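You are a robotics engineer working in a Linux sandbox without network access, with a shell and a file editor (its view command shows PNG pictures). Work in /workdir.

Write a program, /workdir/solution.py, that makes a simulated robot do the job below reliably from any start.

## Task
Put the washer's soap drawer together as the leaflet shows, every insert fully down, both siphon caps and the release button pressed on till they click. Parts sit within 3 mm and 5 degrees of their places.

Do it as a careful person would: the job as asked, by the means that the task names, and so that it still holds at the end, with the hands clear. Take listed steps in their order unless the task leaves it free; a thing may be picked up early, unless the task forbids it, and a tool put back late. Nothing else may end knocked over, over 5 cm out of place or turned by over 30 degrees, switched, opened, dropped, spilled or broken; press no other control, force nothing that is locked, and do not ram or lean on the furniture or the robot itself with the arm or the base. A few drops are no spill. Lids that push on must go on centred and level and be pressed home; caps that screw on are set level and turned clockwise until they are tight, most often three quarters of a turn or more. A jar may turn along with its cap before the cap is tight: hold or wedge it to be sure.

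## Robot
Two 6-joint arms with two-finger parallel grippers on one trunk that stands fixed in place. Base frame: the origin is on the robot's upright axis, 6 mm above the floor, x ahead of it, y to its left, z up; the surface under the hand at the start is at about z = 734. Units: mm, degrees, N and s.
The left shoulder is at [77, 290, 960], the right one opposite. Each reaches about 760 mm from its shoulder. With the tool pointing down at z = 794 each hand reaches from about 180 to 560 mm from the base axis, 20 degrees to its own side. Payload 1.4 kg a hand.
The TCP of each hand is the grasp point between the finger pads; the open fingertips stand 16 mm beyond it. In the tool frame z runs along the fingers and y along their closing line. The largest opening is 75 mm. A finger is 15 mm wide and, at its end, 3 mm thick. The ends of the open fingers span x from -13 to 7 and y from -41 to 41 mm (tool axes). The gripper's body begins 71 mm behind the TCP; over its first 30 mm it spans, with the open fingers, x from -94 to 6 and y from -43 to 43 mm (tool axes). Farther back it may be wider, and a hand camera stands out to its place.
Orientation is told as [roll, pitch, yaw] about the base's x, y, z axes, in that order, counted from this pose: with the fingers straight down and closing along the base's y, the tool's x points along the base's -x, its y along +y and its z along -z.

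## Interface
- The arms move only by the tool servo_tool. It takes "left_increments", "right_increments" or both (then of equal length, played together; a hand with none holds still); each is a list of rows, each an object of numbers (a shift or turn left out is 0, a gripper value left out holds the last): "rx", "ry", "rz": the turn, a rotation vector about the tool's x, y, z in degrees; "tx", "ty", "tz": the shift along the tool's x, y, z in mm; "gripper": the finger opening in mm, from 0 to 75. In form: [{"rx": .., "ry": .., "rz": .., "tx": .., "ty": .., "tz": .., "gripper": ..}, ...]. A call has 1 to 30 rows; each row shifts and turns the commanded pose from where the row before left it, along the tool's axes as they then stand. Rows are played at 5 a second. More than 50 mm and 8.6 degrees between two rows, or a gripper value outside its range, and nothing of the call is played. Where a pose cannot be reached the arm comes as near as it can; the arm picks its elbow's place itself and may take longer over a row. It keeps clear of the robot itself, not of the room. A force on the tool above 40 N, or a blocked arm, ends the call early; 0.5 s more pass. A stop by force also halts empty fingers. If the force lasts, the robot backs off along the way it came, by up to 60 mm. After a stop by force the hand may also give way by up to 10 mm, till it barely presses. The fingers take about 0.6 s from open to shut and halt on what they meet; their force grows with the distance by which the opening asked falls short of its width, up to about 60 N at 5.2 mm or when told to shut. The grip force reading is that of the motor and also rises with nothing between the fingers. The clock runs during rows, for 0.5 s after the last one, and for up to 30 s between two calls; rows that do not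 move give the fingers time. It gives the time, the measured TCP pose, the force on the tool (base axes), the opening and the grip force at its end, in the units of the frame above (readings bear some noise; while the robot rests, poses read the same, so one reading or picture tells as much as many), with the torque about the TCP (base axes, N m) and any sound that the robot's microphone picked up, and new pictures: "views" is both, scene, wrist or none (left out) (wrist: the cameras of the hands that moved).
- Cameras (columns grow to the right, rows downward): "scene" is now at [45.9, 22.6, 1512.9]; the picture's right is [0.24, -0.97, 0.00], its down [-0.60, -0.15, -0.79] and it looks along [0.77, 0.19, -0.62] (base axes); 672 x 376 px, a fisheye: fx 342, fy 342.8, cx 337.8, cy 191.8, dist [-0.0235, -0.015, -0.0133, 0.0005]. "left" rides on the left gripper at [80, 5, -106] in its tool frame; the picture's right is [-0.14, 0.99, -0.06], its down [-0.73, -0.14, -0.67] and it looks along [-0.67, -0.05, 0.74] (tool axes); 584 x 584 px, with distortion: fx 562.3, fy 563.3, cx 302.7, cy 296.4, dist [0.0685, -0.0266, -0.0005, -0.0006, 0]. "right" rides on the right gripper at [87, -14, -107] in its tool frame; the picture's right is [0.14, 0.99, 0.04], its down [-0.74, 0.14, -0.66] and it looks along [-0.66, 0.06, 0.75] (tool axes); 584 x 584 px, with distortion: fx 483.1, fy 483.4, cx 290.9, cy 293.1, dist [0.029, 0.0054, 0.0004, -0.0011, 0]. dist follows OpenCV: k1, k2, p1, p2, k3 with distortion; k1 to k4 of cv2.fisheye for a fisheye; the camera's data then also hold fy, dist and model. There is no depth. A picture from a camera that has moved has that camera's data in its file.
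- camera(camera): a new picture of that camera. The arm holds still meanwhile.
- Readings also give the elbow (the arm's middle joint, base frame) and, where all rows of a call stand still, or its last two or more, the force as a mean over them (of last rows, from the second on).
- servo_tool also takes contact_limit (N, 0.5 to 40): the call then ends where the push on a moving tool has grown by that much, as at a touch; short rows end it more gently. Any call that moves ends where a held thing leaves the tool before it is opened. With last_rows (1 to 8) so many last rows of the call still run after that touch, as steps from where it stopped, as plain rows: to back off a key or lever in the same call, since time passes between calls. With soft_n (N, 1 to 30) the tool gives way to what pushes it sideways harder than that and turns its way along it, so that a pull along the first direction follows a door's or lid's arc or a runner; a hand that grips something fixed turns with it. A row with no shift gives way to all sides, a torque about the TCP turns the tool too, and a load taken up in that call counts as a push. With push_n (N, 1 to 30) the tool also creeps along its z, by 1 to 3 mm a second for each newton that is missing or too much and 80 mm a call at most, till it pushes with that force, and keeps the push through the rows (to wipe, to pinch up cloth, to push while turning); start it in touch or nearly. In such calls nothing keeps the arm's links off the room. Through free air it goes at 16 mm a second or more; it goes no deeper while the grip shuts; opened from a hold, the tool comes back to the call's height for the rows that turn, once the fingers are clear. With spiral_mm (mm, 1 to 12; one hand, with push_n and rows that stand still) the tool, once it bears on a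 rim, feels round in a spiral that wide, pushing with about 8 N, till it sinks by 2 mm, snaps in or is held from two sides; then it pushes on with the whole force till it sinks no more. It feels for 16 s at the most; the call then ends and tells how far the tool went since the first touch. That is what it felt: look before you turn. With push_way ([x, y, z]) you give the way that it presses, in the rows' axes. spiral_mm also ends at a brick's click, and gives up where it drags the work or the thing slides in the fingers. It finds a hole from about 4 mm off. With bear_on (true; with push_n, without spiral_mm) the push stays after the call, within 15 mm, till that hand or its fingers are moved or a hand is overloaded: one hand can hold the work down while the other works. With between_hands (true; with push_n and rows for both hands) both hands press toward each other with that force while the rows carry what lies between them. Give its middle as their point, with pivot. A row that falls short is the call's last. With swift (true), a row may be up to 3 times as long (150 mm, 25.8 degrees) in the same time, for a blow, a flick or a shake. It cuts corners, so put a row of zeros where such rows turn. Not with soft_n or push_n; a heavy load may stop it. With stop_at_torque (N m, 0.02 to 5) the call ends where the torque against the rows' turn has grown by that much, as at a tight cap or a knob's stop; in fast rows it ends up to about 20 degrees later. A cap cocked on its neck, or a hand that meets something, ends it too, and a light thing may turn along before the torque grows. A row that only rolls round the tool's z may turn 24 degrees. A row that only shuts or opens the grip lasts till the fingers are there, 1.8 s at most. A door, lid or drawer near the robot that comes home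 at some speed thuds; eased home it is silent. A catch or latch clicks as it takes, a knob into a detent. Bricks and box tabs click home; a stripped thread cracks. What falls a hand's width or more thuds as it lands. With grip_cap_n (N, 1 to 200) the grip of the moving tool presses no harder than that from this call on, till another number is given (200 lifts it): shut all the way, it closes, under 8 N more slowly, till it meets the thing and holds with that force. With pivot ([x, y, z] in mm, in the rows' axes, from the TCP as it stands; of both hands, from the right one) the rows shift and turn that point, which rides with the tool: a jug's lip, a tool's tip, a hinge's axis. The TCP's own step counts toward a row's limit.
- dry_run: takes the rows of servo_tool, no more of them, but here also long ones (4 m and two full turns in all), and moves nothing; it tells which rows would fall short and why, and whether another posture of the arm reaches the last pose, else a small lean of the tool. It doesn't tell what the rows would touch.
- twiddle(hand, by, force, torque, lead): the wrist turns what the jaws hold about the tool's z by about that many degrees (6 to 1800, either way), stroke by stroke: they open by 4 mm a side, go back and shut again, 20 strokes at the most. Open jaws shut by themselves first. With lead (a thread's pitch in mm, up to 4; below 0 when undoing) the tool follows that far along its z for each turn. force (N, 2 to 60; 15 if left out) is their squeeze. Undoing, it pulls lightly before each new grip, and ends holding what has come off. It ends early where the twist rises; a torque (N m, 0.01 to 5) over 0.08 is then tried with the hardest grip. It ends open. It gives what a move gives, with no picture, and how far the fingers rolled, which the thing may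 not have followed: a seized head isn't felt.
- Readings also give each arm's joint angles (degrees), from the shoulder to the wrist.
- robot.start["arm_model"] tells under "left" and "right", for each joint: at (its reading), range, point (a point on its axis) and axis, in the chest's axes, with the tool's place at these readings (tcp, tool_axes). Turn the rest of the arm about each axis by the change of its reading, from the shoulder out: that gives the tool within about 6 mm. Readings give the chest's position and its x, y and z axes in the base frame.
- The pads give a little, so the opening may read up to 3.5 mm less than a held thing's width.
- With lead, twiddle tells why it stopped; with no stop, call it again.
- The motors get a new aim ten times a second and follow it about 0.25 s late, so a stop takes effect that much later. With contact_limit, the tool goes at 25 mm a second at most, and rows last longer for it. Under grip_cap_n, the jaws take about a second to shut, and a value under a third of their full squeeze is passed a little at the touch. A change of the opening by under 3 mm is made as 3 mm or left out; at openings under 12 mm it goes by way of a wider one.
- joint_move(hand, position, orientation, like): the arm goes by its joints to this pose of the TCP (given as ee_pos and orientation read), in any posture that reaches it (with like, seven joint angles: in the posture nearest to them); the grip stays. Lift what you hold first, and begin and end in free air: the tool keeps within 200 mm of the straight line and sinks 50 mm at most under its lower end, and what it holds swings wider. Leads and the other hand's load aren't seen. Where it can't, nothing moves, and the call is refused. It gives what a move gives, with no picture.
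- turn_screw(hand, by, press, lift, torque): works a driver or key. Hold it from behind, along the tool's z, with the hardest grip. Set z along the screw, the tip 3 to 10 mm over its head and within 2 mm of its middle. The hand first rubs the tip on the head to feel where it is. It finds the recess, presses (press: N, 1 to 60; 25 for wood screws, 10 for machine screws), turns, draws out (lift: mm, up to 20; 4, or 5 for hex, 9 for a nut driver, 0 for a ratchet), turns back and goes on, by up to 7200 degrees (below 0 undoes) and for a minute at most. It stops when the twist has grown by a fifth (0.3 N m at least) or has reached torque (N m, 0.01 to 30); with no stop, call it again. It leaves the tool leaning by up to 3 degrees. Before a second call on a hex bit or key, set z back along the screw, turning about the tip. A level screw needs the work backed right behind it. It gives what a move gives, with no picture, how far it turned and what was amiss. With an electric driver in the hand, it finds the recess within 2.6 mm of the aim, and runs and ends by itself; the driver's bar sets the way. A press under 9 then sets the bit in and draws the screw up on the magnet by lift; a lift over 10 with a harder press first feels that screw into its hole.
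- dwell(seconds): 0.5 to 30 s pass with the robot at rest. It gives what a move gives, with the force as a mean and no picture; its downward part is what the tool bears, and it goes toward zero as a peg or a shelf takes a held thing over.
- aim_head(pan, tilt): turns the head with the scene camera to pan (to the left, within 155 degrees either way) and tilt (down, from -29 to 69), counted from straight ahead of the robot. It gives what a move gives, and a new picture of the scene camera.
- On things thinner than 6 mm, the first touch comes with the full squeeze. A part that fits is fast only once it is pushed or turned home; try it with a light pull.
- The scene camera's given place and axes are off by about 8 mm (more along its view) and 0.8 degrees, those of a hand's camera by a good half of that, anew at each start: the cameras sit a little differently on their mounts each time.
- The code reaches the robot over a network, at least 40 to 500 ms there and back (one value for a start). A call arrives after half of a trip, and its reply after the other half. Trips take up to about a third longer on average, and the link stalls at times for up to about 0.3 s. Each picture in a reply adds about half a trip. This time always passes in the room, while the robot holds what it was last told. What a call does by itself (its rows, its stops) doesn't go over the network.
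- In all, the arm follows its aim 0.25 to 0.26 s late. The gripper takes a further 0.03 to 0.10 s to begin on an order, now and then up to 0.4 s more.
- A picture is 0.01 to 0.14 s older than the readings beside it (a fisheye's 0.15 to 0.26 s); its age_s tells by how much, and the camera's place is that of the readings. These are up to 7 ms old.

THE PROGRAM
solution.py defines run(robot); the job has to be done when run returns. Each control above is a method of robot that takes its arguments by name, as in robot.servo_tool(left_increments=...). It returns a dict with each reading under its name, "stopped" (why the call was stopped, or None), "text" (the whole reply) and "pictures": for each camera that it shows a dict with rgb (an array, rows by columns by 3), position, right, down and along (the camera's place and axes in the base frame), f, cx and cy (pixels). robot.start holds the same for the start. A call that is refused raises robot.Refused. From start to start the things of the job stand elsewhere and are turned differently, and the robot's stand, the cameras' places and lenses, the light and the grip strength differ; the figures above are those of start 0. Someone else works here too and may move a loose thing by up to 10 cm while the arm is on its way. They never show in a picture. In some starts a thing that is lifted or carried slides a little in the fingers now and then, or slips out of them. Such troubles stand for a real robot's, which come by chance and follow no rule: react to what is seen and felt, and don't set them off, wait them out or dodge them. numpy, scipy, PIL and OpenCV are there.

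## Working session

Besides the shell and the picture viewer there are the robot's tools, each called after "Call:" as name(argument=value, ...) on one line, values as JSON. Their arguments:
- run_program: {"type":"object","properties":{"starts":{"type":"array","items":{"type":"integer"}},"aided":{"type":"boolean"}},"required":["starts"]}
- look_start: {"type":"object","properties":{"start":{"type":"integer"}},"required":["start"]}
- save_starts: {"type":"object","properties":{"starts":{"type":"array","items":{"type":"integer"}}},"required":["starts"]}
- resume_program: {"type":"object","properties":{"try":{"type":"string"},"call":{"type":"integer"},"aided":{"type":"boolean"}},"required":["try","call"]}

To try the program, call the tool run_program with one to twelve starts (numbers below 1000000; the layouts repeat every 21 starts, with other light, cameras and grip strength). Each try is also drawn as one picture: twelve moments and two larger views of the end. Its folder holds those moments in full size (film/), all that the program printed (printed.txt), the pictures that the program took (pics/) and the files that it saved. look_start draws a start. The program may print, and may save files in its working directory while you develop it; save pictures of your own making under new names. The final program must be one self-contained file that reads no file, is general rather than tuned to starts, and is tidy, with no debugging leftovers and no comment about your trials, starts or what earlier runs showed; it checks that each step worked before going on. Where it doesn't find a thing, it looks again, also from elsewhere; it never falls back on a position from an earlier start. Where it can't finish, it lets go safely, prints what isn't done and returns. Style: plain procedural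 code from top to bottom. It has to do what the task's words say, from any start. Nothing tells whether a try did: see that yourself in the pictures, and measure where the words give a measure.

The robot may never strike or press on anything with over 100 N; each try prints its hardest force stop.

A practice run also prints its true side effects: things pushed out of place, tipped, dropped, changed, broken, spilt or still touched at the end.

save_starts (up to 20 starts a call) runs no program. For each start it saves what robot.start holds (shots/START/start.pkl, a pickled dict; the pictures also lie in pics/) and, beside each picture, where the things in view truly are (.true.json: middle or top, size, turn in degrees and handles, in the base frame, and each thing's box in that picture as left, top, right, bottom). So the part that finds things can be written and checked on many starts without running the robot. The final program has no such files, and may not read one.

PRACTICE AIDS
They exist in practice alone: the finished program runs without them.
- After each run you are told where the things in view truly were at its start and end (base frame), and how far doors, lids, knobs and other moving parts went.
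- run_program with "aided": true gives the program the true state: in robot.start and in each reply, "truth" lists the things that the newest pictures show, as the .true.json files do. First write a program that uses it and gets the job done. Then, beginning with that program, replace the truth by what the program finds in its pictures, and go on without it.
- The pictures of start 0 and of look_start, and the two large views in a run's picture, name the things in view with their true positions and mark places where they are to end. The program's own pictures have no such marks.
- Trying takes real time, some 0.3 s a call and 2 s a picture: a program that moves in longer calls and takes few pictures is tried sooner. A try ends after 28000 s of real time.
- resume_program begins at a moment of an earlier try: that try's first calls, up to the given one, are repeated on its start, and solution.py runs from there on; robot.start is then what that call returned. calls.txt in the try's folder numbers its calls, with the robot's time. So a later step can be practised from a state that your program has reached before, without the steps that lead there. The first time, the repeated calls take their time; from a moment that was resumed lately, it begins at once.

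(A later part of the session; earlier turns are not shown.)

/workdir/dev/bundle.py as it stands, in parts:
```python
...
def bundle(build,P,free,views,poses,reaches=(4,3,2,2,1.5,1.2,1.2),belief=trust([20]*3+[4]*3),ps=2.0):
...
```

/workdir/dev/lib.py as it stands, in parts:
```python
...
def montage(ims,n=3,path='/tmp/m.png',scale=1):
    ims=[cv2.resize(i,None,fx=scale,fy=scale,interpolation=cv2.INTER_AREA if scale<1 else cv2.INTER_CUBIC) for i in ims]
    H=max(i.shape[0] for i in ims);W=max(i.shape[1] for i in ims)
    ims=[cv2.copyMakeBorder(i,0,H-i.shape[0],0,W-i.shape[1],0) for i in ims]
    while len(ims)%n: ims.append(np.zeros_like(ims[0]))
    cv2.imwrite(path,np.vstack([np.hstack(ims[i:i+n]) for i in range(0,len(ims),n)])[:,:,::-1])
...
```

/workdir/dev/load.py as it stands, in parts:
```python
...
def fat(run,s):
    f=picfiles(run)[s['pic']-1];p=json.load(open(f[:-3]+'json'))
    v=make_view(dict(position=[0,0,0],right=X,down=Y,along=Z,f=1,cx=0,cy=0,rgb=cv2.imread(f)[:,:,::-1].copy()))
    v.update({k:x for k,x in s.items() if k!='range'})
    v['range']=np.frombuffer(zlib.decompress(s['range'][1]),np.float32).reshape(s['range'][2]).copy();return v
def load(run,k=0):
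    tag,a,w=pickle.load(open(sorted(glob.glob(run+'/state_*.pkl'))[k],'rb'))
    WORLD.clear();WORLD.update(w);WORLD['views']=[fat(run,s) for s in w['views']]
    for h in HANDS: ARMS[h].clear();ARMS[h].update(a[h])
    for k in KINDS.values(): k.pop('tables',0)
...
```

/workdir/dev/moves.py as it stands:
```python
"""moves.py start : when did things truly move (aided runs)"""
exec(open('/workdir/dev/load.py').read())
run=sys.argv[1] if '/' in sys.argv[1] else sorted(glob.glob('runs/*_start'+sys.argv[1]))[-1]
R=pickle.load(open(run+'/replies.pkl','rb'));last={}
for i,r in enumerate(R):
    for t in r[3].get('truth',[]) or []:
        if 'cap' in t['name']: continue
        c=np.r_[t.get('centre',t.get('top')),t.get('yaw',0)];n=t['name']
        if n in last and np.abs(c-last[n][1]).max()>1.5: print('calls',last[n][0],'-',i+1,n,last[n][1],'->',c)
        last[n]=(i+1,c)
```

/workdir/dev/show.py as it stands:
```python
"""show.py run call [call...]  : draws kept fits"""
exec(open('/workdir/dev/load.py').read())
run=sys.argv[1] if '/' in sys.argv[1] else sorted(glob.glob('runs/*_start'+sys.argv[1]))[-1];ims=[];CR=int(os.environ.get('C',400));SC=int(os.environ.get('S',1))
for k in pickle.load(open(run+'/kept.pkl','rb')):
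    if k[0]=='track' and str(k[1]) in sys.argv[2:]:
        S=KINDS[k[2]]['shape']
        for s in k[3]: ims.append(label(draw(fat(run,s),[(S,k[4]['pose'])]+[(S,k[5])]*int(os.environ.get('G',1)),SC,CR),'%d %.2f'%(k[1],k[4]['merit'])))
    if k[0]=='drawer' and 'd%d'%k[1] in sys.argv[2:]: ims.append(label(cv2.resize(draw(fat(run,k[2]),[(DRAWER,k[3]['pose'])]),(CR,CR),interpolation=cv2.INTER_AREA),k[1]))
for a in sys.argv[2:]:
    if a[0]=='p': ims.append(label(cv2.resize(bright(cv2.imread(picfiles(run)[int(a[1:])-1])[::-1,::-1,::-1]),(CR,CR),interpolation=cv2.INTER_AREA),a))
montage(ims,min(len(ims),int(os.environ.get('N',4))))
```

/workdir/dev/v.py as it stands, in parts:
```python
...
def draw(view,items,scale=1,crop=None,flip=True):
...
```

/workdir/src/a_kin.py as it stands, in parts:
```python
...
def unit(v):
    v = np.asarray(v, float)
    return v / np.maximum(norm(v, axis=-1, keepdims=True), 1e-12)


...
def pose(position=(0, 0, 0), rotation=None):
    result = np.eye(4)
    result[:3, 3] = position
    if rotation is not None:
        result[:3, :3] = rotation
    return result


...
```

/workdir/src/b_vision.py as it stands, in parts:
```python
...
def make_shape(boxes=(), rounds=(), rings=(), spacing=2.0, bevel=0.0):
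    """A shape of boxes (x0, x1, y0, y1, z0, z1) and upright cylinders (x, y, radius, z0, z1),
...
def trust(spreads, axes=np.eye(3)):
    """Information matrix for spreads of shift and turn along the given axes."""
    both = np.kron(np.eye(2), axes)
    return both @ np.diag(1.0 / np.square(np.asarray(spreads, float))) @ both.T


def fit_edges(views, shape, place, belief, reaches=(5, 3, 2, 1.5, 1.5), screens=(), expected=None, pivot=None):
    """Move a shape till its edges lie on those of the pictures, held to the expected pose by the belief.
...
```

```bash
cd /workdir && grep -v "tour\|spot\|   end" runs/015_start3/log.txt | cut -c1-150 | grep -v "push\|drawer \(left\|right\)" | sed -n 1,32p; python dev/show.py 3 34 48 62 89 p15
```

```text
29/13 checkpoint first siphon cap
31/14 inspect cap 0.75 [ 0.4 -0.4 -0.2 -0.   0.  -2.5]
31/14 PLAN first siphon cap cap right 10.54 False 42.0 [-30, -30] [538.   -1.8 754. ] [ 347.  -152.1  742. ]
34/15 take cap 0.0 0 [ 0.  0.  0.  0. -0.  0.]
34/15 TROUBLE the cap is not where it should be
34/15 checkpoint first siphon cap
42/18 inspect cap 0.71 [-0.1  0.1 -0.2 -0.   0.   0.1]
44/19 inspect cap 0.76 [-0.2 -0.1  0.3 -0.   0.   0.7]
46/20 inspect cap 0.77 [-0.1 -0.1  0.1 -0.   0.  -0.1]
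48/21 inspect cap 0.73 [ 0.1  0.1 -0.2 -0.   0.  -0.6]
50/22 inspect cap 0.78 [-0.1 -0.1  0.2 -0.   0.   0.5]
52/23 inspect cap 0.79 [-0. -0.  0. -0.  0.  0.]
52/23 PLAN first siphon cap cap left 12.4 False 28.0 [-14, -15] [563.6   7.9 754.6] [ 347.  -152.1  742. ]
55/24 take cap 0.29 32 [ 3.2 -0.9  0.5  0.  -0.  -0.8]
55/24 TROUBLE the cap is not where it should be
55/24 checkpoint first siphon cap
63/27 inspect cap 0.72 [ 0.2 -0.4 -0.1 -0.   0.  -2. ]
65/28 inspect cap 0.73 [ 0.2 -0.  -0.2 -0.   0.  -0.3]
65/28 PLAN first siphon cap cap right 11.22 False 42.0 [-30, -30] [538.1  -1.8 753.9] [ 347.  -152.1  742. ]
68/29 take cap 0.0 0 [ 0.  0.  0.  0. -0. -0.]
68/29 TROUBLE the cap is not where it should be
68/29 checkpoint first siphon cap
76/32 inspect cap 0.72 [-1.8  0.8 -0.3 -0.   0.   0.3]
78/33 inspect cap 0.66 [ 2.1  0.2 -1.1 -0.   0.   1.1]
80/34 inspect cap 0.62 [-0.5 -0.9  1.4  0.  -0.  -0.6]
82/35 inspect cap 0.73 [ 0.2  0.  -0.2 -0.   0.  -0.9]
84/36 inspect cap 0.77 [-0.3 -0.   0.3 -0.   0.   0.1]
86/37 inspect cap 0.79 [-0.1 -0.1  0.  -0.   0.   0.1]
86/37 PLAN first siphon cap cap left 13.12 False 28.0 [-14, -15] [563.5   7.9 754.6] [ 347.  -152.1  742. ]
89/38 take cap 0.26 30 [ 3.6 -0.9  0.5  0.  -0.  -1. ]
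89/38 TROUBLE the cap is not where it should be
89/38 checkpoint first siphon cap
```

View /tmp/m.png

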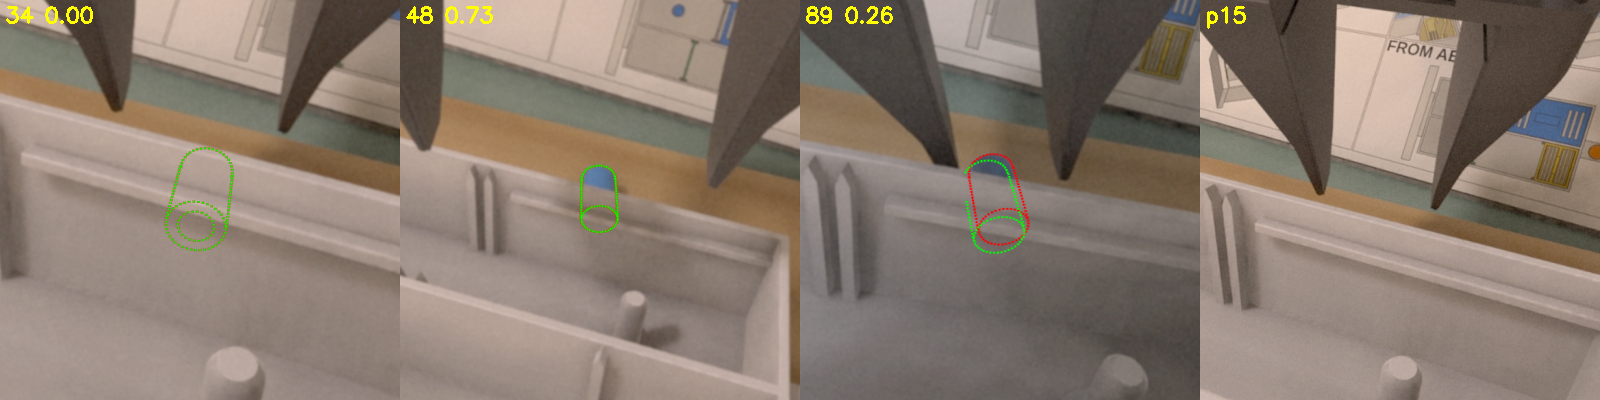

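```bash
cd /workdir && awk '/checkpoint divider/{f=1} f' runs/015_start3/log.txt | grep -v "tour\|spot\|   end" | cut -c1-130 | grep -v "drawer \(left\|right\)" | sed -n 1,75p; python dev/moves.py 3 | grep -v "divider\|grille\|gate" | head
```

```text
265/63 checkpoint divider
267/64 inspect divider 0.6 [ 0.  -0.1 -0.2  0.1  0.1  0.6]
267/64 PLAN divider divider left 0.61 True 29.0 [-15, -15] [405.7 269.7 746.2] [478.   33.6 749. ]
269/65 take divider 0.62 232 [-0.   0.8  0.2 -0.1  0.   0.2]
273/65 gripped 2.1 [-0.1  0.1  0.9  0.4  0.1 -0.1]
279/67 in hand 2 0.62 345 [-1.2  0.1 -6.4 -0.1  0.2 -0.2]
287/67 lined up [-1.   0.6  0.  -0.7 -0.1 -0. ] [2.  2.7 6.6 0.6 0.2 0. ]
289/69 in hand 2 0.59 341 [-0.   0.  -0.2  0.1  0.7  0.1]
292/69 lined up [-0.  -0.1  0.  -0.8 -1.1  0. ] [ 1.4  2.   7.6 -0.3  0.3 -0. ]
293/69   feel 0 [ 1.3 -0.2  5.5 -3.5  0.4 -0. ] [0. 0. 0. 0.] [-5.6  4.   1.4]
294/69   feel 0 [ 1.7 -0.1  5.5 -3.5  0.3 -0. ] [0. 0. 0. 0.] [-1.1  0.7  2.2]
295/69   feel 0 [ 1.8 -0.3  5.2 -3.5  0.4 -0.1] [0. 0. 0. 0.] [-1.2  1.4  3.3]
296/69   feel 1 [ 1.3  0.   5.2 -3.4  0.5  0. ] [0.  0.  0.  0.2] [-3.7  2.8  3.8]
297/69   feel 1 [ 1.1  0.6  5.  -3.5  0.6  0. ] [0.  0.  0.  0.6] [-6.2  3.5  3.4]
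298/69   feel 1 [ 0.9  2.   5.2 -3.3  0.7  0.1] [0.  0.  0.  0.7] [-0.4  0.4  3.4]
299/69   feel 1 [-1.1  0.4  2.6 -3.8  1.5  0.1] [ 0.   0.  -0.2  0.5] [-6.9  2.6  0.6]
300/69   feel 1 [-1.2  0.2 -4.8 -4.1  1.7  0.2] [-0.2  0.  -0.2  0.5] [-2.3 -0.2  0.8]
301/69   feel 1 [ -0.9  -1.1 -13.1  -4.4   1.6   0.2] [-0.5 -0.1 -0.2  0.5] [-3.9  3.4  0. ]
302/69   push 0.0 [-0.1 -1.2 20.4 -0.5 -0.   0.4] [ 5.6 -4.3  0.4] 2.1
303/69   push 0.0 [-1.2 -1.5 10.4 -0.4 -0.   0.4] [-0.5  0.9  1.4] 2.1
304/69   push 0.0 [-1.1 -1.3  6.4 -0.3 -0.   0.2] [ 1.  -1.2  3.2] 2.1
305/69   push 0.0 [-1.3 -1.2  6.3 -0.3 -0.   0.2] [-1.8  0.3  3.5] 2.1
306/69   push 4.0 [-1.1 -1.6  5.2 -0.4  0.1  0.2] [ 1.2 -0.6 11.3] 2.1
307/69   push 8.0 [-0.9 -2.5  4.  -0.5  0.1  0.1] [-2.   1.  11.2] 2.1
308/69   push 12.0 [-1.5 -2.4  3.1 -0.6  0.1  0.2] [ 1.9 -0.7 16.7] 2.1
309/69   push 16.0 [-1.1 -2.8  2.  -0.6  0.1  0.1] [ 0.8 -0.6 20.8] 2.1
310/69   push 20.0 [-2.2 -3.5  0.4 -0.8  0.2  0.2] [-0.6  0.9 24.1] 2.1
311/69 relaxed [-1.5 -1.4  6.9 -0.3 -0.2  0.2]
317/71 in hand 2 0.59 344 [ 0.1  0.   0.4 -0.2 -0.6 -0.3]
320/71 lined up [-0.7 -0.3  0.  -0.9 -0.3 -0.1] [1.4 2.9 8.2 0.6 0.4 0.1]
322/73 in hand 2 0.59 344 [ 0.2  0.1 -0.1 -0.   0.4  0. ]
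322/73 lined up [ 0.  -0.1  0.  -0.7 -0.8 -0.1] [ 1.4  2.1  7.8 -0.   0.2  0.1]
323/73   feel 0 [-0.7 -1.7 -1.1 -3.8  0.8  0.2] [0. 0. 0. 0.] [-4.9  2.6 -0.4]
324/73   feel 0 [ -1.1  -1.9 -10.5  -4.3   1.3   0.2] [0. 0. 0. 0.] [-3.8  2.8 -0.1]
325/73   push 0.0 [-0.  -1.8 23.9 -1.  -0.5  0.3] [ 5.6 -4.4 -0.6] 2.1
326/73   push 0.0 [-0.3 -2.3 14.  -0.6 -0.1  0.2] [ 0.2 -0.2  2.5] 2.1
327/73   push 0.0 [-0.5 -2.2  5.9 -0.5 -0.1  0.1] [-1.9  0.3  2.5] 2.1
328/73   push 0.0 [-0.8 -1.9  5.5 -0.5 -0.1  0.1] [-3.2  1.5  3. ] 2.1
329/73   push 4.0 [-0.5 -2.2  4.6 -0.6 -0.1  0.1] [-0.4 -1.8  7.7] 2.1
330/73   push 8.0 [-1.1 -2.5  3.7 -0.7 -0.1  0.1] [-1.   1.4 11.2] 2.1
331/73   push 12.0 [-0.9 -2.9  2.6 -0.7 -0.1  0.1] [ 1.1 -1.7 16.6] 2.1
332/73   push 16.0 [-1.2 -3.2  1.6 -0.8 -0.2  0.1] [ 2.  -1.1 22.1] 2.1
333/73   push 20.0 [-0.5 -4.3  0.5 -0.9 -0.1  0. ] [-1.5  2.1 24.4] 2.1
334/73 relaxed [-0.2 -1.8  6.5 -0.5 -0.3  0.1]
340/75 in hand 2 0.59 339 [-0.3 -0.1  0.1  0.  -0.2 -0. ]
342/75 lined up [ 0.8  0.2  0.  -0.5 -0.5 -0. ] [ 1.8  1.3  8.   0.3 -0.   0. ]
344/77 in hand 2 0.57 343 [ 0.1  0.1  0.2 -0.1 -0.1 -0.1]
346/77 lined up [ 0.4 -0.1  0.  -0.8 -0.2  0. ] [ 1.3  1.5  7.1  0.6  0.3 -0. ]
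347/77   feel 0 [ 1.8  0.   5.1 -2.5  0.2  0.1] [0. 0. 0. 0.] [ 0.5 -1.   0.7]
348/77   feel 0 [ 1.9  0.4  4.5 -2.4  0.2  0. ] [0. 0. 0. 0.] [0.3 0.1 2.1]
349/77   feel 0 [ 1.9  0.2  4.  -2.4  0.2  0. ] [0. 0. 0. 0.] [-4.8  3.3  3.1]
350/77   feel 1 [ 1.6  0.6  4.2 -2.4  0.3  0.1] [0.  0.  0.  0.3] [-0.1 -0.3  4.8]
351/77   feel 1 [ 1.5  0.5  3.9 -2.4  0.3  0.1] [0.  0.  0.  0.6] [-5.8  3.   2.8]
352/77   feel 1 [ 1.2  0.7  3.9 -2.4  0.4  0.1] [0.  0.  0.  0.8] [-7.2  4.5  2.5]
353/77   feel 1 [ 1.4  0.8  4.  -2.4  0.5  0. ] [0. 0. 0. 1.] [-4.3  2.   3.9]
354/77   feel 1 [ 0.8  1.   3.9 -2.4  0.5  0.1] [0.  0.  0.  1.3] [-6.9  3.   2.9]
355/77   feel 1 [ 0.5  1.3  4.  -2.3  0.5  0.1] [0.  0.  0.  1.4] [-4.2  2.   4. ]
356/77   feel 1 [ 0.5  1.3  4.  -2.3  0.5  0.1] [0.  0.  0.  1.5] [-5.1  1.9  2.8]
357/77   feel 1 [ 0.5  1.4  3.9 -2.3  0.5  0.1] [0.  0.  0.  1.5] [-3.6  2.1  3.3]
359/77 TROUBLE the divider does not go in
367/77 down [-1.2  0.5  5.2  0.1  1.   0.2] [-4.3 -0.6  8.2]
371/77 checkpoint divider
373/78 inspect divider 0.52 [ 0.8 -0.8 -1.2  0.4  0.1 -1.9]
373/78 PLAN divider divider left 0.61 True 29.0 [-15, -15] [409.9 320.6 744.8] [478.   33.6 749. ]
375/79 take divider 0.61 232 [ 0.6 -0.1  0.6  0.3  0.   1.6]
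379/79 gripped 2.1 [ 0.4 -0.9 -1.4  0.4  0.3  0. ]
384/81 in hand 2 0.57 360 [ 1.7  0.  -2.4 -0.1 -0.6 -0.1]
389/81 lined up [-0.6  0.9  0.  -0.7 -0.5 -0.1] [ 3.   3.2 10.4  0.6 -0.   0.1]
391/83 in hand 2 0.54 358 [-0.  -0.   0.3  0.   0.  -0. ]
391/83 lined up [-0.4 -0.1  0.  -0.6 -0.8 -0.1] [ 2.2  3.4 11.4  0.3 -0.2  0.1]
392/83   feel 0 [ 2.1  0.5  5.5 -3.3  0.1  0.1] [0. 0. 0. 0.] [-0.9  0.7 -0.1]
393/83   feel 0 [ 0.9 -1.  -1.1 -3.9  0.6  0. ] [0. 0. 0. 0.] [-5.9  4.7 -0.4]
394/83   feel 0 [ 0.1 -1.8 -8.4 -4.2  1.1  0.1] [0. 0. 0. 0.] [-3.8  2.  -0.9]
395/83   push 0.0 [ 0.2 -1.8 25.5 -0.4 -0.1  0.1] [ 5.6 -3.9 -0.9] 2.1
396/83   push 0.0 [-1.  -1.9 15.8 -0.4 -0.1  0.1] [-0.9  0.5  1.1] 2.1
calls 565 - 566 soap drawer [454.  10. 772. -87.] -> [450.  12. 791. -90.]
calls 566 - 567 soap drawer [450.  12. 791. -90.] -> [451.  14. 806. -88.]
calls 569 - 570 soap drawer [451.  14. 805. -88.] -> [287. 108. 778. 180.]
calls 570 - 571 soap drawer [287. 108. 778. 180.] -> [288. 109. 774. 178.]
calls 571 - 572 soap drawer [288. 109. 774. 178.] -> [288. 110. 776. 178.]
calls 575 - 576 soap drawer [289. 110. 777. 178.] -> [289. 109. 773. 178.]
```

```bash
cd /workdir && grep -E "^(27[0-9]|28[0-9])/" runs/015_start3/log.txt | cut -c1-150; S=2 C=520 N=3 python dev/show.py 3 279 267 d278 d279 269; python dev/moves.py 3 | grep "divider" | head -42 | tail -36
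```

```text
273/65 gripped 2.1 [-0.1  0.1  0.9  0.4  0.1 -0.1]
278/66   drawer left 0.59 1087 [ 2.1 -0.7  2.1 -0.3 -0.4  0.3]
279/67   drawer right 0.61 1633 [-2.   1.7 -0.1  0.2  0.1  0.3]
279/67 in hand 2 0.62 345 [-1.2  0.1 -6.4 -0.1  0.2 -0.2]
287/67 lined up [-1.   0.6  0.  -0.7 -0.1 -0. ] [2.  2.7 6.6 0.6 0.2 0. ]
288/68   drawer left 0.55 957 [-1.4 -0.2 -0.4 -0.1  0.1 -0.1]
289/69   drawer right 0.61 1601 [-1.9  1.7 -0.1  0.2  0.2  0.3]
289/69 in hand 2 0.59 341 [-0.   0.  -0.2  0.1  0.7  0.1]
calls 299 - 300 grey divider [484.  23. 824.  93.] -> [484.  23. 816.  93.]
calls 300 - 301 grey divider [484.  23. 816.  93.] -> [483.  23. 808.  93.]
calls 301 - 302 grey divider [483.  23. 808.  93.] -> [482.  24. 795.  94.]
calls 302 - 303 grey divider [482.  24. 795.  94.] -> [482.  24. 787.  94.]
calls 303 - 304 grey divider [482.  24. 787.  94.] -> [482.  24. 783.  94.]
calls 312 - 313 grey divider [482.  24. 783.  94.] -> [482.  24. 832.  94.]
calls 313 - 314 grey divider [482.  24. 832.  94.] -> [482.  24. 835.  93.]
calls 317 - 318 grey divider [483.  24. 835.  93.] -> [483.  21. 828.  93.]
calls 319 - 320 grey divider [484.  20. 829.  93.] -> [485.  22. 829.  93.]
calls 322 - 323 grey divider [484.  22. 829.  93.] -> [483.  24. 821.  93.]
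calls 323 - 324 grey divider [483.  24. 821.  93.] -> [483.  24. 811.  93.]
calls 324 - 325 grey divider [483.  24. 811.  93.] -> [482.  25. 799.  94.]
calls 325 - 326 grey divider [482.  25. 799.  94.] -> [482.  25. 791.  94.]
calls 326 - 327 grey divider [482.  25. 791.  94.] -> [482.  25. 783.  93.]
calls 335 - 336 grey divider [482.  25. 783.  93.] -> [483.  24. 832.  93.]
calls 336 - 337 grey divider [483.  24. 832.  93.] -> [481.  22. 838.  93.]
calls 340 - 341 grey divider [481.  22. 838.  93.] -> [483.  22. 829.  93.]
calls 358 - 359 grey divider [485.  23. 827.  93.] -> [488.  21. 844.  93.]
calls 359 - 360 grey divider [488.  21. 844.  93.] -> [420. 311. 797.  89.]
calls 360 - 361 grey divider [420. 311. 797.  89.] -> [420. 310. 779.  88.]
calls 379 - 380 grey divider [420. 310. 779.  89.] -> [420. 310. 827.  89.]
calls 380 - 381 grey divider [420. 310. 827.  89.] -> [474.  21. 834.  92.]
calls 384 - 385 grey divider [474.  20. 834.  92.] -> [488.  20. 836.  94.]
calls 385 - 386 grey divider [488.  20. 836.  94.] -> [486.  21. 835.  94.]
calls 386 - 387 grey divider [486.  21. 835.  94.] -> [483.  24. 835.  94.]
calls 388 - 389 grey divider [484.  23. 835.  94.] -> [486.  22. 838.  94.]
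calls 391 - 392 grey divider [486.  22. 838.  94.] -> [485.  22. 833.  94.]
calls 392 - 393 grey divider [485.  22. 833.  94.] -> [484.  23. 826.  94.]
calls 393 - 394 grey divider [484.  23. 826.  94.] -> [484.  24. 819.  94.]
calls 394 - 395 grey divider [484.  24. 819.  94.] -> [483.  25. 806.  94.]
calls 395 - 396 grey divider [483.  25. 806.  94.] -> [483.  25. 799.  94.]
calls 396 - 397 grey divider [483.  25. 799.  94.] -> [483.  25. 789.  94.]
calls 397 - 398 grey divider [483.  25. 789.  94.] -> [483.  25. 784.  94.]
calls 565 - 566 grey divider [482.  23. 783.  93.] -> [480.  22. 801.  90.]
calls 566 - 567 grey divider [480.  22. 801.  90.] -> [481.  26. 815.  92.]
calls 569 - 570 grey divider [481.  26. 815.  92.] -> [298.  79. 790.  -1.]
```

View /tmp/m.png

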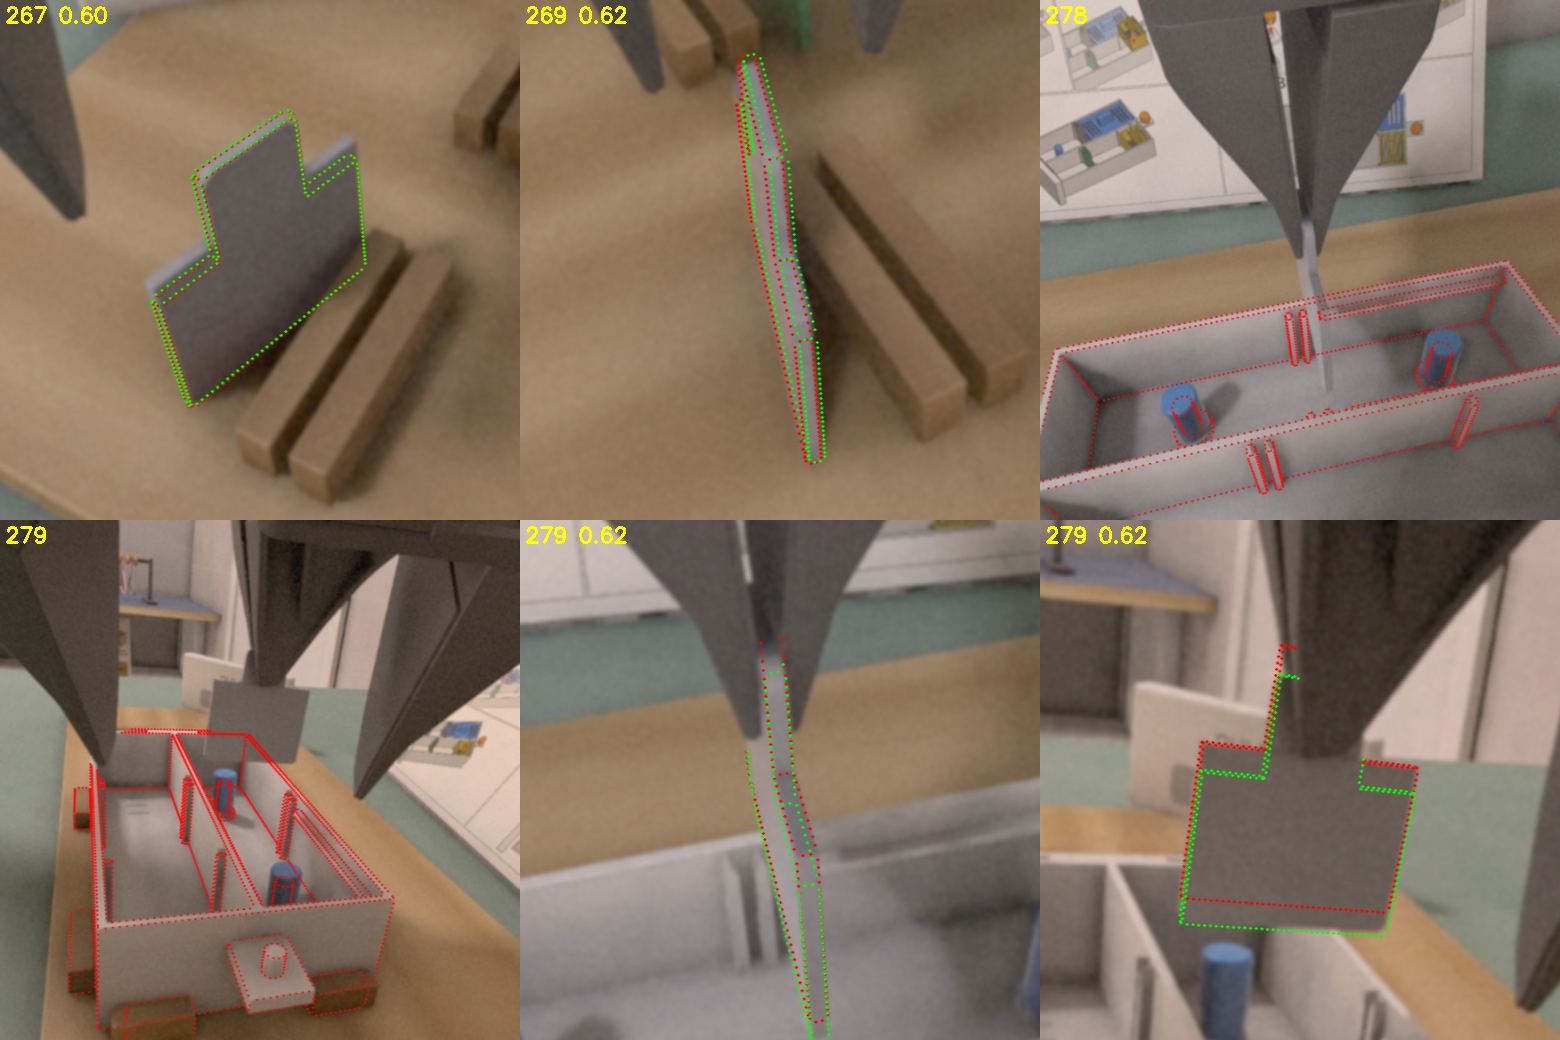

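```bash
cd /workdir && cat dev/bundle.py; python - <<'E'
import json,glob,collections
S=collections.defaultdict(collections.Counter)
for f in glob.glob('shots/*/pics/*.true.json')+glob.glob('shots/*/*.true.json'):
    T=json.load(open(f));T=T if isinstance(T,list) else T.get('things',T)
    for t in T: S[t['name']][tuple(t.get('size',()))]+=1
for k,v in S.items(): print(k,dict(v))
E
```

```text
__name__='x';exec(open('/workdir/dev/m1.py').read())
from scipy.spatial import cKDTree
def bundle(build,P,free,views,poses,reaches=(4,3,2,2,1.5,1.2,1.2),belief=trust([20]*3+[4]*3),ps=2.0):
    P=dict(P);P0=dict(P);poses=list(poses);exp=list(poses)
    for reach in reaches:
        S=build(P);Sd=[build({**P,k:P[k]+0.003}) for k in free]
        n=len(free);N=n+6*len(views);H=np.zeros((N,N));g=np.zeros(N)
        for vi,v in enumerate(views):
            poses[vi]=T=fit_edges([v],S,poses[vi],belief,(reach,),expected=exp[vi])['pose']
            own,found,nrm,st,off=match_edges(v,S,T,reach);pts=apply(T,own);px=project(v,pts);piv=T[:3,3]
            sl=np.stack([((project(v,pts+.1*e)-px)*nrm).sum(1)*10 for e in np.eye(3)],1)
            J=np.zeros((len(own),N));J[:,n+6*vi:n+6*vi+6]=np.c_[sl,np.radians(np.cross(pts-piv,sl))]
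            eye=apply(inv(T),v['pose'][:3,3])
            for k,s in enumerate(Sd):
                o=outline(s,eye)[0];d,i=cKDTree(o).query(own);dp=(o[i]-own)/0.003*(d<0.02)[:,None]
                J[:,k]=(sl*(dp@T[:3,:3].T)).sum(1)
            w=.5*st/(1+(off/(.7*reach))**2)**2
            H+=J.T@(J*w[:,None]);g+=J.T@(w*off);sl_=slice(n+6*vi,n+6*vi+6);H[sl_,sl_]+=belief;g[sl_]-=belief@difference(T,exp[vi],piv)
        H[:n,:n]+=np.eye(n)/ps**2;g[:n]-=np.array([P[k]-P0[k] for k in free])/ps**2
        d=np.linalg.solve(H,g)
        for k,x in zip(free,d):P[k]+=x
        for vi in range(len(views)):poses[vi]=nudged(poses[vi],d[n+6*vi:n+6*vi+6],poses[vi][:3,3])
    sd=np.sqrt(np.diag(inv(H))[:n])
    print(', '.join('%s=%.2f(%.2f)'%(k,P[k],s) for k,s in zip(free,sd)))
    return P,poses
grey divider {(3.0, 54.0, 62.0): 72}
green liquid gate {(3.0, 54.0, 62.0): 72}
yellow strainer {(44.0, 54.0, 62.0): 72}
blue grille {(101.0, 54.0, 23.0): 72}
front panel {(21.0, 150.0, 66.0): 72}
blue siphon cap {(16.0, 16.0, 28.0): 117}
orange release button {(20.0, 20.0, 14.0): 63}
soap drawer {(257.0, 120.0, 48.0): 45}
drawer work board {(700.0, 240.0, 26.0): 45}
```

```bash
cd /workdir && cat > dev/m6.py <<'E'
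exec(open('/workdir/dev/load.py').read())
exec(open('/workdir/dev/bundle.py').read().split('\n',1)[1])
def build(P): return make_shape([(-P['t'],P['t'],-P['w'],P['w'],0,P['s']),(-P['t'],P['t'],-P['tab'],P['tab'],P['s'],P['top'])],spacing=1.5,bevel=0.18)
for kind,s0 in (('divider',42.2),('gate',38.1)):
    V=[];T=[]
    for run in sorted(glob.glob('runs/01[345]*')):
        if not os.path.exists(run+'/kept.pkl'): continue
        for k in pickle.load(open(run+'/kept.pkl','rb')):
            if k[0]=='track' and k[2]==kind and k[4]['merit']>.45 and len(V)<14:
                s=k[3][-1];d=unit(k[4]['pose'][:3,3]-s['pose'][:3,3])
                if abs(d@k[4]['pose'][:3,0])>.45:
                    try: V.append(fat(run,s));T.append(k[4]['pose']@pose((0,0,-1)))
                    except Exception as e: pass
    print(kind,len(V))
    P,T=bundle(build,dict(t=1.5,w=27.25,s=s0,tab=12.1,top=62),['w','s','tab'],V,T,reaches=(8,6,4,3,2,1.5,1.2),belief=trust([4]*3+[3]*3))
    print([round(fit_edges([v],build(P),t,trust([2]*6),(2,))['score'],2) for v,t in zip(V,T)])
    if kind=='divider': montage([draw(v,[(build(P),t)],2,380) for v,t in zip(V[:8],T)],4)
E
python dev/m6.py
```

```text
divider 14
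w=27.21(0.12), s=44.05(0.06), tab=12.00(0.08)
[np.float64(0.68), np.float64(0.71), np.float64(0.48), np.float64(0.58), np.float64(0.62), np.float64(0.57), np.float64(0.58), np.float64(0.74), np.float64(0.78), np.float64(0.75), np.float64(0.75), np.float64(0.74), np.float64(0.72), np.float64(0.72)]
gate 5
w=26.97(0.21), s=37.97(0.13), tab=11.81(0.13)
[np.float64(0.73), np.float64(0.75), np.float64(0.72), np.float64(0.47), np.float64(0.5)]
```

View /tmp/m.png

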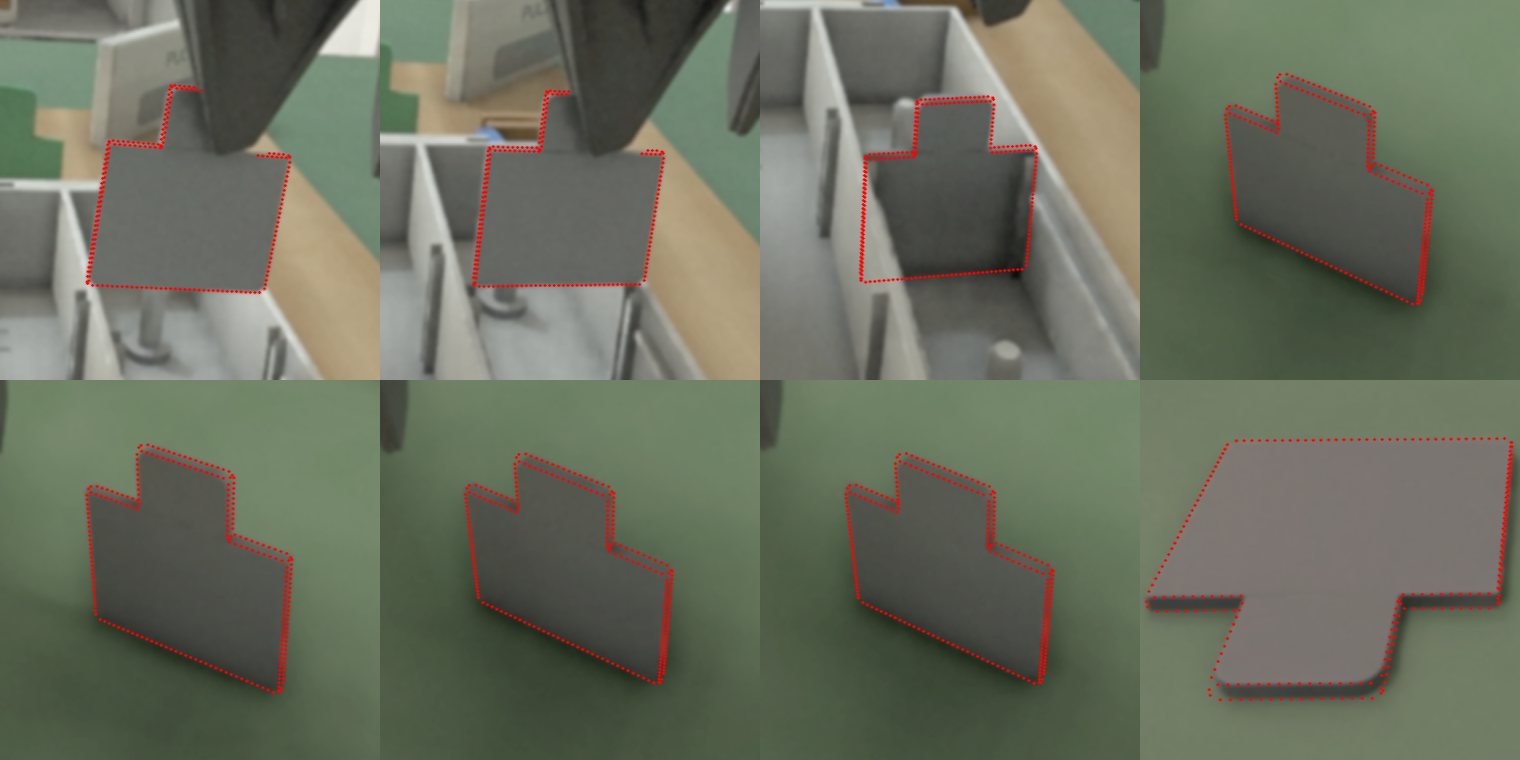

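```bash
cd /workdir && awk '/checkpoint grille/{f=1} f' runs/015_start3/log.txt | grep -v "tour\|spot\|   end" | cut -c1-130 | grep -v "drawer \(left\|right\)" | sed -n 1,100p; python dev/moves.py 3 | grep "gate" | head -30
```

```text
408/85 checkpoint grille
410/86 inspect grille 0.71 [-0.3 -2.   1.1  0.1 -0.   0. ]
410/86 PLAN grille grille right 0.86 True 38.0 [-15, -15] [ 556.4 -225.8  747.5] [482.7 -22.2 787.5]
412/87 take grille 0.76 545 [ 0.7 -0.4  0.3 -0.1  0.  -0.1]
419/87 gripped 11.0 [-1.1  1.4  1.1 -0.8 -0.1  0.2]
425/89 in hand 2 0.77 892 [ 0.7 -0.1  0.7 -0.2  0.   0.1]
428/89 lined up [ 0.1 -0.2  0.  -0.2 -1.  -0. ] [-0.6  0.7  2.6 -0.8  0.4  0. ]
430/91 in hand 2 0.76 851 [-0.1  0.   0.   0.1 -0.1 -0.1]
437/91 lined up [ 0.8  0.2  0.   0.1 -1.8 -0. ] [-1.7  2.7 12.8 -0.5  0.8  0. ]
438/91   feel 0 [-0.6 -2.8 -1.5 -5.   1.5 -0. ] [0. 0. 0. 0.] [-7.3 -4.  -0.8]
439/91   feel 0 [ 0.2 -2.7 -1.9 -5.   1.5 -0.1] [0. 0. 0. 0.] [-0.7 -0.3  2.4]
440/91   feel 0 [ 0.1 -2.8 -2.1 -5.   1.4 -0. ] [0. 0. 0. 0.] [-0.8 -1.   3.8]
441/91   feel 1 [ 0.8 -2.3 -2.3 -4.9  1.2 -0.1] [0.1 0.2 0.  0. ] [-7.3 -2.4  5.4]
442/91   feel 1 [ 0.9 -2.2 -2.4 -4.9  1.2 -0.1] [0.2 0.5 0.  0. ] [-7.4 -3.2  5.5]
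443/91   feel 1 [ 1.7 -1.7 -2.5 -4.8  0.9 -0.2] [0.3 0.4 0.  0. ] [-5.4 -1.5  5.1]
444/91   feel 1 [ 0.7 -2.2 -2.9 -4.9  0.9 -0.1] [0.7 0.4 0.  0. ] [-5.5 -3.9  4.2]
445/91   feel 1 [ 1.6 -1.6 -3.  -4.8  0.6 -0.1] [0.7 0.4 0.  0. ] [-5.  -1.9  4.3]
446/91   push 0.0 [-0.3 -1.5  6.6 -0.4  0.2 -0.6] [6.7 3.5 1.6] 11.0
447/91   push 4.0 [ 1.6 -1.5  4.4 -0.5  0.1 -0.5] [0.1 0.7 9.6] 11.0
448/91   push 4.0 [ 0.6 -2.   4.3 -0.5  0.1 -0.4] [-1.4 -1.1  7.9] 11.0
449/91   push 8.0 [ 1.1 -2.1  3.5 -0.6  0.  -0.5] [-4.  -1.9 13.1] 11.0
450/91   push 12.0 [ 0.8 -2.8  3.1 -0.6 -0.1 -0.4] [-2.2 -1.1 16.8] 11.0
451/91   push 16.0 [ 1.3 -2.5  2.6 -0.7 -0.1 -0.5] [-0.2 -0.1 21.1] 11.0
452/91   push 20.0 [ 2.3 -4.3  0.3 -1.  -0.3 -0.5] [-2.1 -1.7 24.8] 11.0
453/91 relaxed [ 0.4 -1.4  5.7 -0.6  0.3 -0.6]
459/93 in hand 2 0.77 859 [-0.1 -0.   0.2 -0.5  0.2  0.1]
461/93 lined up [ 0.1  0.7  0.   1.  -0.2  0.1] [ 0.9 -0.6 -1.3 -0.4 -1.1 -0.1]
463/95 in hand 2 0.74 826 [-0.   0.1  0.1  0.4 -0.  -0.1]
467/95 lined up [ 0.  -0.2  0.   1.  -0.2  0. ] [-0.9  1.2  4.2  0.2 -0.8 -0. ]
468/95   feel 0 [-1.8 -2.2 -2.  -3.5  0.4 -0. ] [0. 0. 0. 0.] [-1.8 -1.5  1.7]
469/95   feel 0 [-1.4 -2.3 -2.4 -3.6  0.4 -0. ] [0. 0. 0. 0.] [-1.4 -1.5  4. ]
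470/95   feel 1 [-0.3 -1.8 -2.5 -3.5  0.2 -0.1] [0.  0.2 0.  0. ] [-6.5 -2.8  4.6]
471/95   feel 1 [-0.1 -1.6 -2.5 -3.4  0.1 -0.2] [0.  0.4 0.  0. ] [-7.1 -3.6  4. ]
472/95   feel 1 [ 0.2 -1.4 -2.5 -3.4  0.  -0.2] [0.2 0.7 0.  0. ] [-2.3 -1.4  4.8]
473/95   feel 1 [-0.4 -1.7 -2.5 -3.4  0.  -0.1] [0.3 1.1 0.  0. ] [-4.6 -2.3  4.9]
474/95   feel 1 [-0.4 -1.6 -2.5 -3.4  0.  -0.1] [0.4 1.4 0.  0. ] [-7.2 -4.1  4.2]
475/95   feel 1 [ 0.2 -1.  -2.5 -3.4 -0.1 -0.2] [0.6 1.7 0.  0. ] [-4.1 -1.1  4.8]
476/95   feel 1 [-0.3 -1.3 -2.6 -3.4 -0.1 -0.2] [0.6 2.1 0.  0. ] [-6.6 -3.1  3.7]
477/95   feel 1 [ 0.1 -0.9 -2.6 -3.4 -0.1 -0.2] [0.7 2.4 0.  0. ] [-6.1 -3.4  4.1]
483/97 in hand 2 0.77 861 [ 0.1 -0.1 -0.2  0.1  0.2  0. ]
485/97 lined up [-0.5 -0.4  0.   0.9 -0.6 -0.1] [-1.2  2.1  5.4 -0.1 -0.6  0.1]
487/99 in hand 2 0.76 842 [ 0.1  0.1 -0.2  0.1  0.1 -0.1]
493/99 lined up [-0.4 -0.1  0.   1.4 -0.9 -0.2] [-2.   4.1 13.7  0.4 -0.6  0.2]
494/99   feel 0 [-2.2 -1.8 -1.6 -4.1  0.   0.2] [0. 0. 0. 0.] [-4.4 -1.6 -0.2]
495/99   feel 0 [-2.  -2.1 -6.7 -4.4 -0.2  0.2] [0. 0. 0. 0.] [-3.3 -1.8  2.1]
496/99   push 0.0 [-1.5 -0.9 -0.5 -0.   0.1 -0.4] [5.8 4.  2.6] 11.0
497/99   push 4.0 [ 0.3 -0.9 -2.6 -0.3 -0.  -0.4] [-6.4 -2.6  6.6] 11.0
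498/99   push 8.0 [-0.1 -1.3 -2.9 -0.2 -0.1 -0.3] [-0.1 -1.2 10.7] 11.0
499/99 relaxed [-0.9 -1.1 -1.4 -0.1 -0.  -0.3]
505/101 RESULT grille 0.69 [ 0.3 -0.4 -1.4 -0.   0.3 -0.5] []
505/101 checkpoint liquid gate
508/102 inspect gate 0.72 [ 0.1 -0.6 -0.5 -0.1 -0.1 -0.1]
508/102 PLAN liquid gate gate left 0.19 True 29.0 [-5, -5] [506.9 233.1 746. ] [417.6  53.5 749. ]
510/103 take gate 0.68 232 [-0.3 -0.4  0.4  0.2 -0.  -0.1]
517/103 gripped 2.1 [-0.1  0.  -0.3 -0.9  0.1  0.1]
522/105 in hand 2 0.52 348 [-0.3  0.1 -1.3  0.  -0.5 -0.1]
524/105 lined up [ 0.5  0.5  0.  -0.5 -0.5  0.1] [ 1.7  1.2  5.4  0.2  0.1 -0.1]
526/107 in hand 2 0.51 349 [-0.2  0.   0.2 -0.1  0.2 -0.2]
533/107 lined up [-1.7  1.   0.  -0.6 -0.2  0. ] [2.3 3.2 5.  0.4 0.2 0. ]
534/107   feel 0 [ 0.8  0.1 -0.2 -3.1  0.7  0. ] [0. 0. 0. 0.] [-3.2  3.   0.7]
535/107   feel 0 [-0.6 -1.6 -7.5 -3.8  1.2 -0. ] [0. 0. 0. 0.] [-2.5  2.   1.4]
536/107   push 0.0 [ 0.9 -0.8 26.8 -0.6 -0.4 -0. ] [ 5.3 -2.7 -0.9] 2.1
537/107   push 0.0 [ 0.4 -1.4 16.6 -0.4 -0.2  0. ] [-1.3  0.7  0.1] 2.1
538/107   push 0.0 [ 0.2 -1.4  8.4 -0.5  0.   0. ] [-0.2  0.1  0.9] 2.1
539/107   push 0.0 [-0.1 -0.9  0.5 -0.5  0.   0. ] [ 0.2 -0.2  2. ] 2.1
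540/107   push 0.0 [-0.1 -0.4  1.1 -0.3 -0.1  0.1] [ 2.1 -1.7  4.1] 2.1
541/107   push 4.0 [-0.2 -0.7  0.3 -0.3 -0.1  0.1] [ 1.3 -2.   6.7] 2.1
542/107   push 8.0 [-0.1 -0.9 -0.7 -0.3 -0.1  0. ] [ 1.6 -1.   9.8] 2.1
543/107 relaxed [-0.2 -0.9  1.  -0.3 -0.3  0.1]
549/109 RESULT liquid gate 0.46 [-0.1 -1.1  1.4 -2.1 -0.2 -2.2] []
549/109 TROUBLE the liquid gate is not fully down
549/109 checkpoint liquid gate
551/110 inspect gate 0.49 [ 1.4  0.4 -2.5  2.1  0.2  2.1]
554/111 inspect gate 0.32 [-0.8  1.4  1.8 -0.4 -0.1 -0.2]
556/112 inspect gate 0.41 [-0.9  1.4  1.9 -0.5 -0.  -0.1]
556/112 PLAN liquid gate gate left 0.37 True 29.0 [0, 0] [417.9  53.6 750.1] [417.6  53.5 749. ]
558/113 take gate 0.41 99 [ 0.5 -0.   0.1 -0.1  0.  -7.9]
565/113 gripped 2.8 [ 1.  -1.   3.   0.1  0.6  3.7]
569/114 TROUBLE the left hand's camera does not find the drawer
574/114 down [ 4.7  4.2 19.5  2.4 -2.3 -0.2] [-5.   2.   9.4]
578/114 checkpoint liquid gate
580/115 inspect gate 0.42 [ 23.7  18.2   8.    6.8 -15.3   5.2]
582/116 inspect gate 0.1 [-1.8 -0.9  0.7  0.7  1.7 -2.8]
584/117 inspect gate 0.05 [-1.  -0.6  1.3  0.3 -0.4 -0.2]
584/117 TROUBLE the gate is not where it should be
584/117 checkpoint liquid gate
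613/131 TROUBLE the gate is not to be found
613/131 checkpoint liquid gate
630/139 inspect gate 0.3 [ -93.6   64.8  -16.2   35.3   28.1 -135.1]
632/140 inspect gate 0.0 [ 3.2 -2.2  0.  -0.2 -1.2 -3.5]
634/141 inspect gate 0.0 [ 3.2 -3.3  0.1  0.1 -1.  -3.7]
648/148 TROUBLE the gate is not to be found
648/148 checkpoint liquid gate
663/155 inspect gate 0.3 [-68.5  19.6  -5.6 -16.3 134.6  36.5]
665/156 inspect gate 0.01 [ 1.8  3.4  0.2 -0.2 -0.2  1.4]
667/157 inspect gate 0.0 [ 1.6  3.2  0.3 -0.7 -0.   1.3]
671/159 inspect gate 0.32 [-73.1 -49.  -38.9   4.2 126.5  29.7]
673/160 inspect gate 0.27 [ -7.9 -35.2  17.4  -3.6   2.2   6.2]
675/161 inspect gate 0.04 [-8.9 -7.3 -1.2  4.   1.3  7. ]
689/168 TROUBLE the gate is not to be found
calls 517 - 518 green liquid gate [516. 222. 779.  92.] -> [514. 222. 824.  92.]
calls 518 - 519 green liquid gate [514. 222. 824.  92.] -> [422.  40. 839.  92.]
calls 522 - 523 green liquid gate [422.  40. 839.  92.] -> [424.  43. 832.  93.]
calls 528 - 529 green liquid gate [425.  45. 832.  93.] -> [427.  44. 831.  93.]
calls 529 - 530 green liquid gate [427.  44. 831.  93.] -> [423.  46. 832.  93.]
calls 531 - 532 green liquid gate [423.  46. 832.  93.] -> [426.  44. 831.  93.]
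calls 533 - 534 green liquid gate [426.  44. 831.  93.] -> [425.  45. 827.  93.]
calls 534 - 535 green liquid gate [425.  45. 827.  93.] -> [424.  45. 820.  93.]
calls 535 - 536 green liquid gate [424.  45. 820.  93.] -> [423.  46. 807.  94.]
calls 536 - 537 green liquid gate [423.  46. 807.  94.] -> [423.  46. 799.  94.]
calls 537 - 538 green liquid gate [423.  46. 799.  94.] -> [423.  46. 791.  93.]
calls 538 - 539 green liquid gate [423.  46. 791.  93.] -> [423.  46. 783.  93.]
calls 565 - 566 green liquid gate [423.  45. 783.  92.] -> [422.  48. 822.  90.]
calls 566 - 567 green liquid gate [422.  48. 822.  90.] -> [422.  48. 838.  92.]
calls 569 - 570 green liquid gate [422.  48. 838.  92.] -> [323. 137. 802.   0.]
calls 570 - 571 green liquid gate [323. 137. 802.   0.] -> [324. 138. 788.  -2.]
calls 571 - 572 green liquid gate [324. 138. 788.  -2.] -> [325. 138. 790.  -2.]
calls 575 - 576 green liquid gate [325. 138. 790.  -2.] -> [325. 137. 788.  -2.]
```

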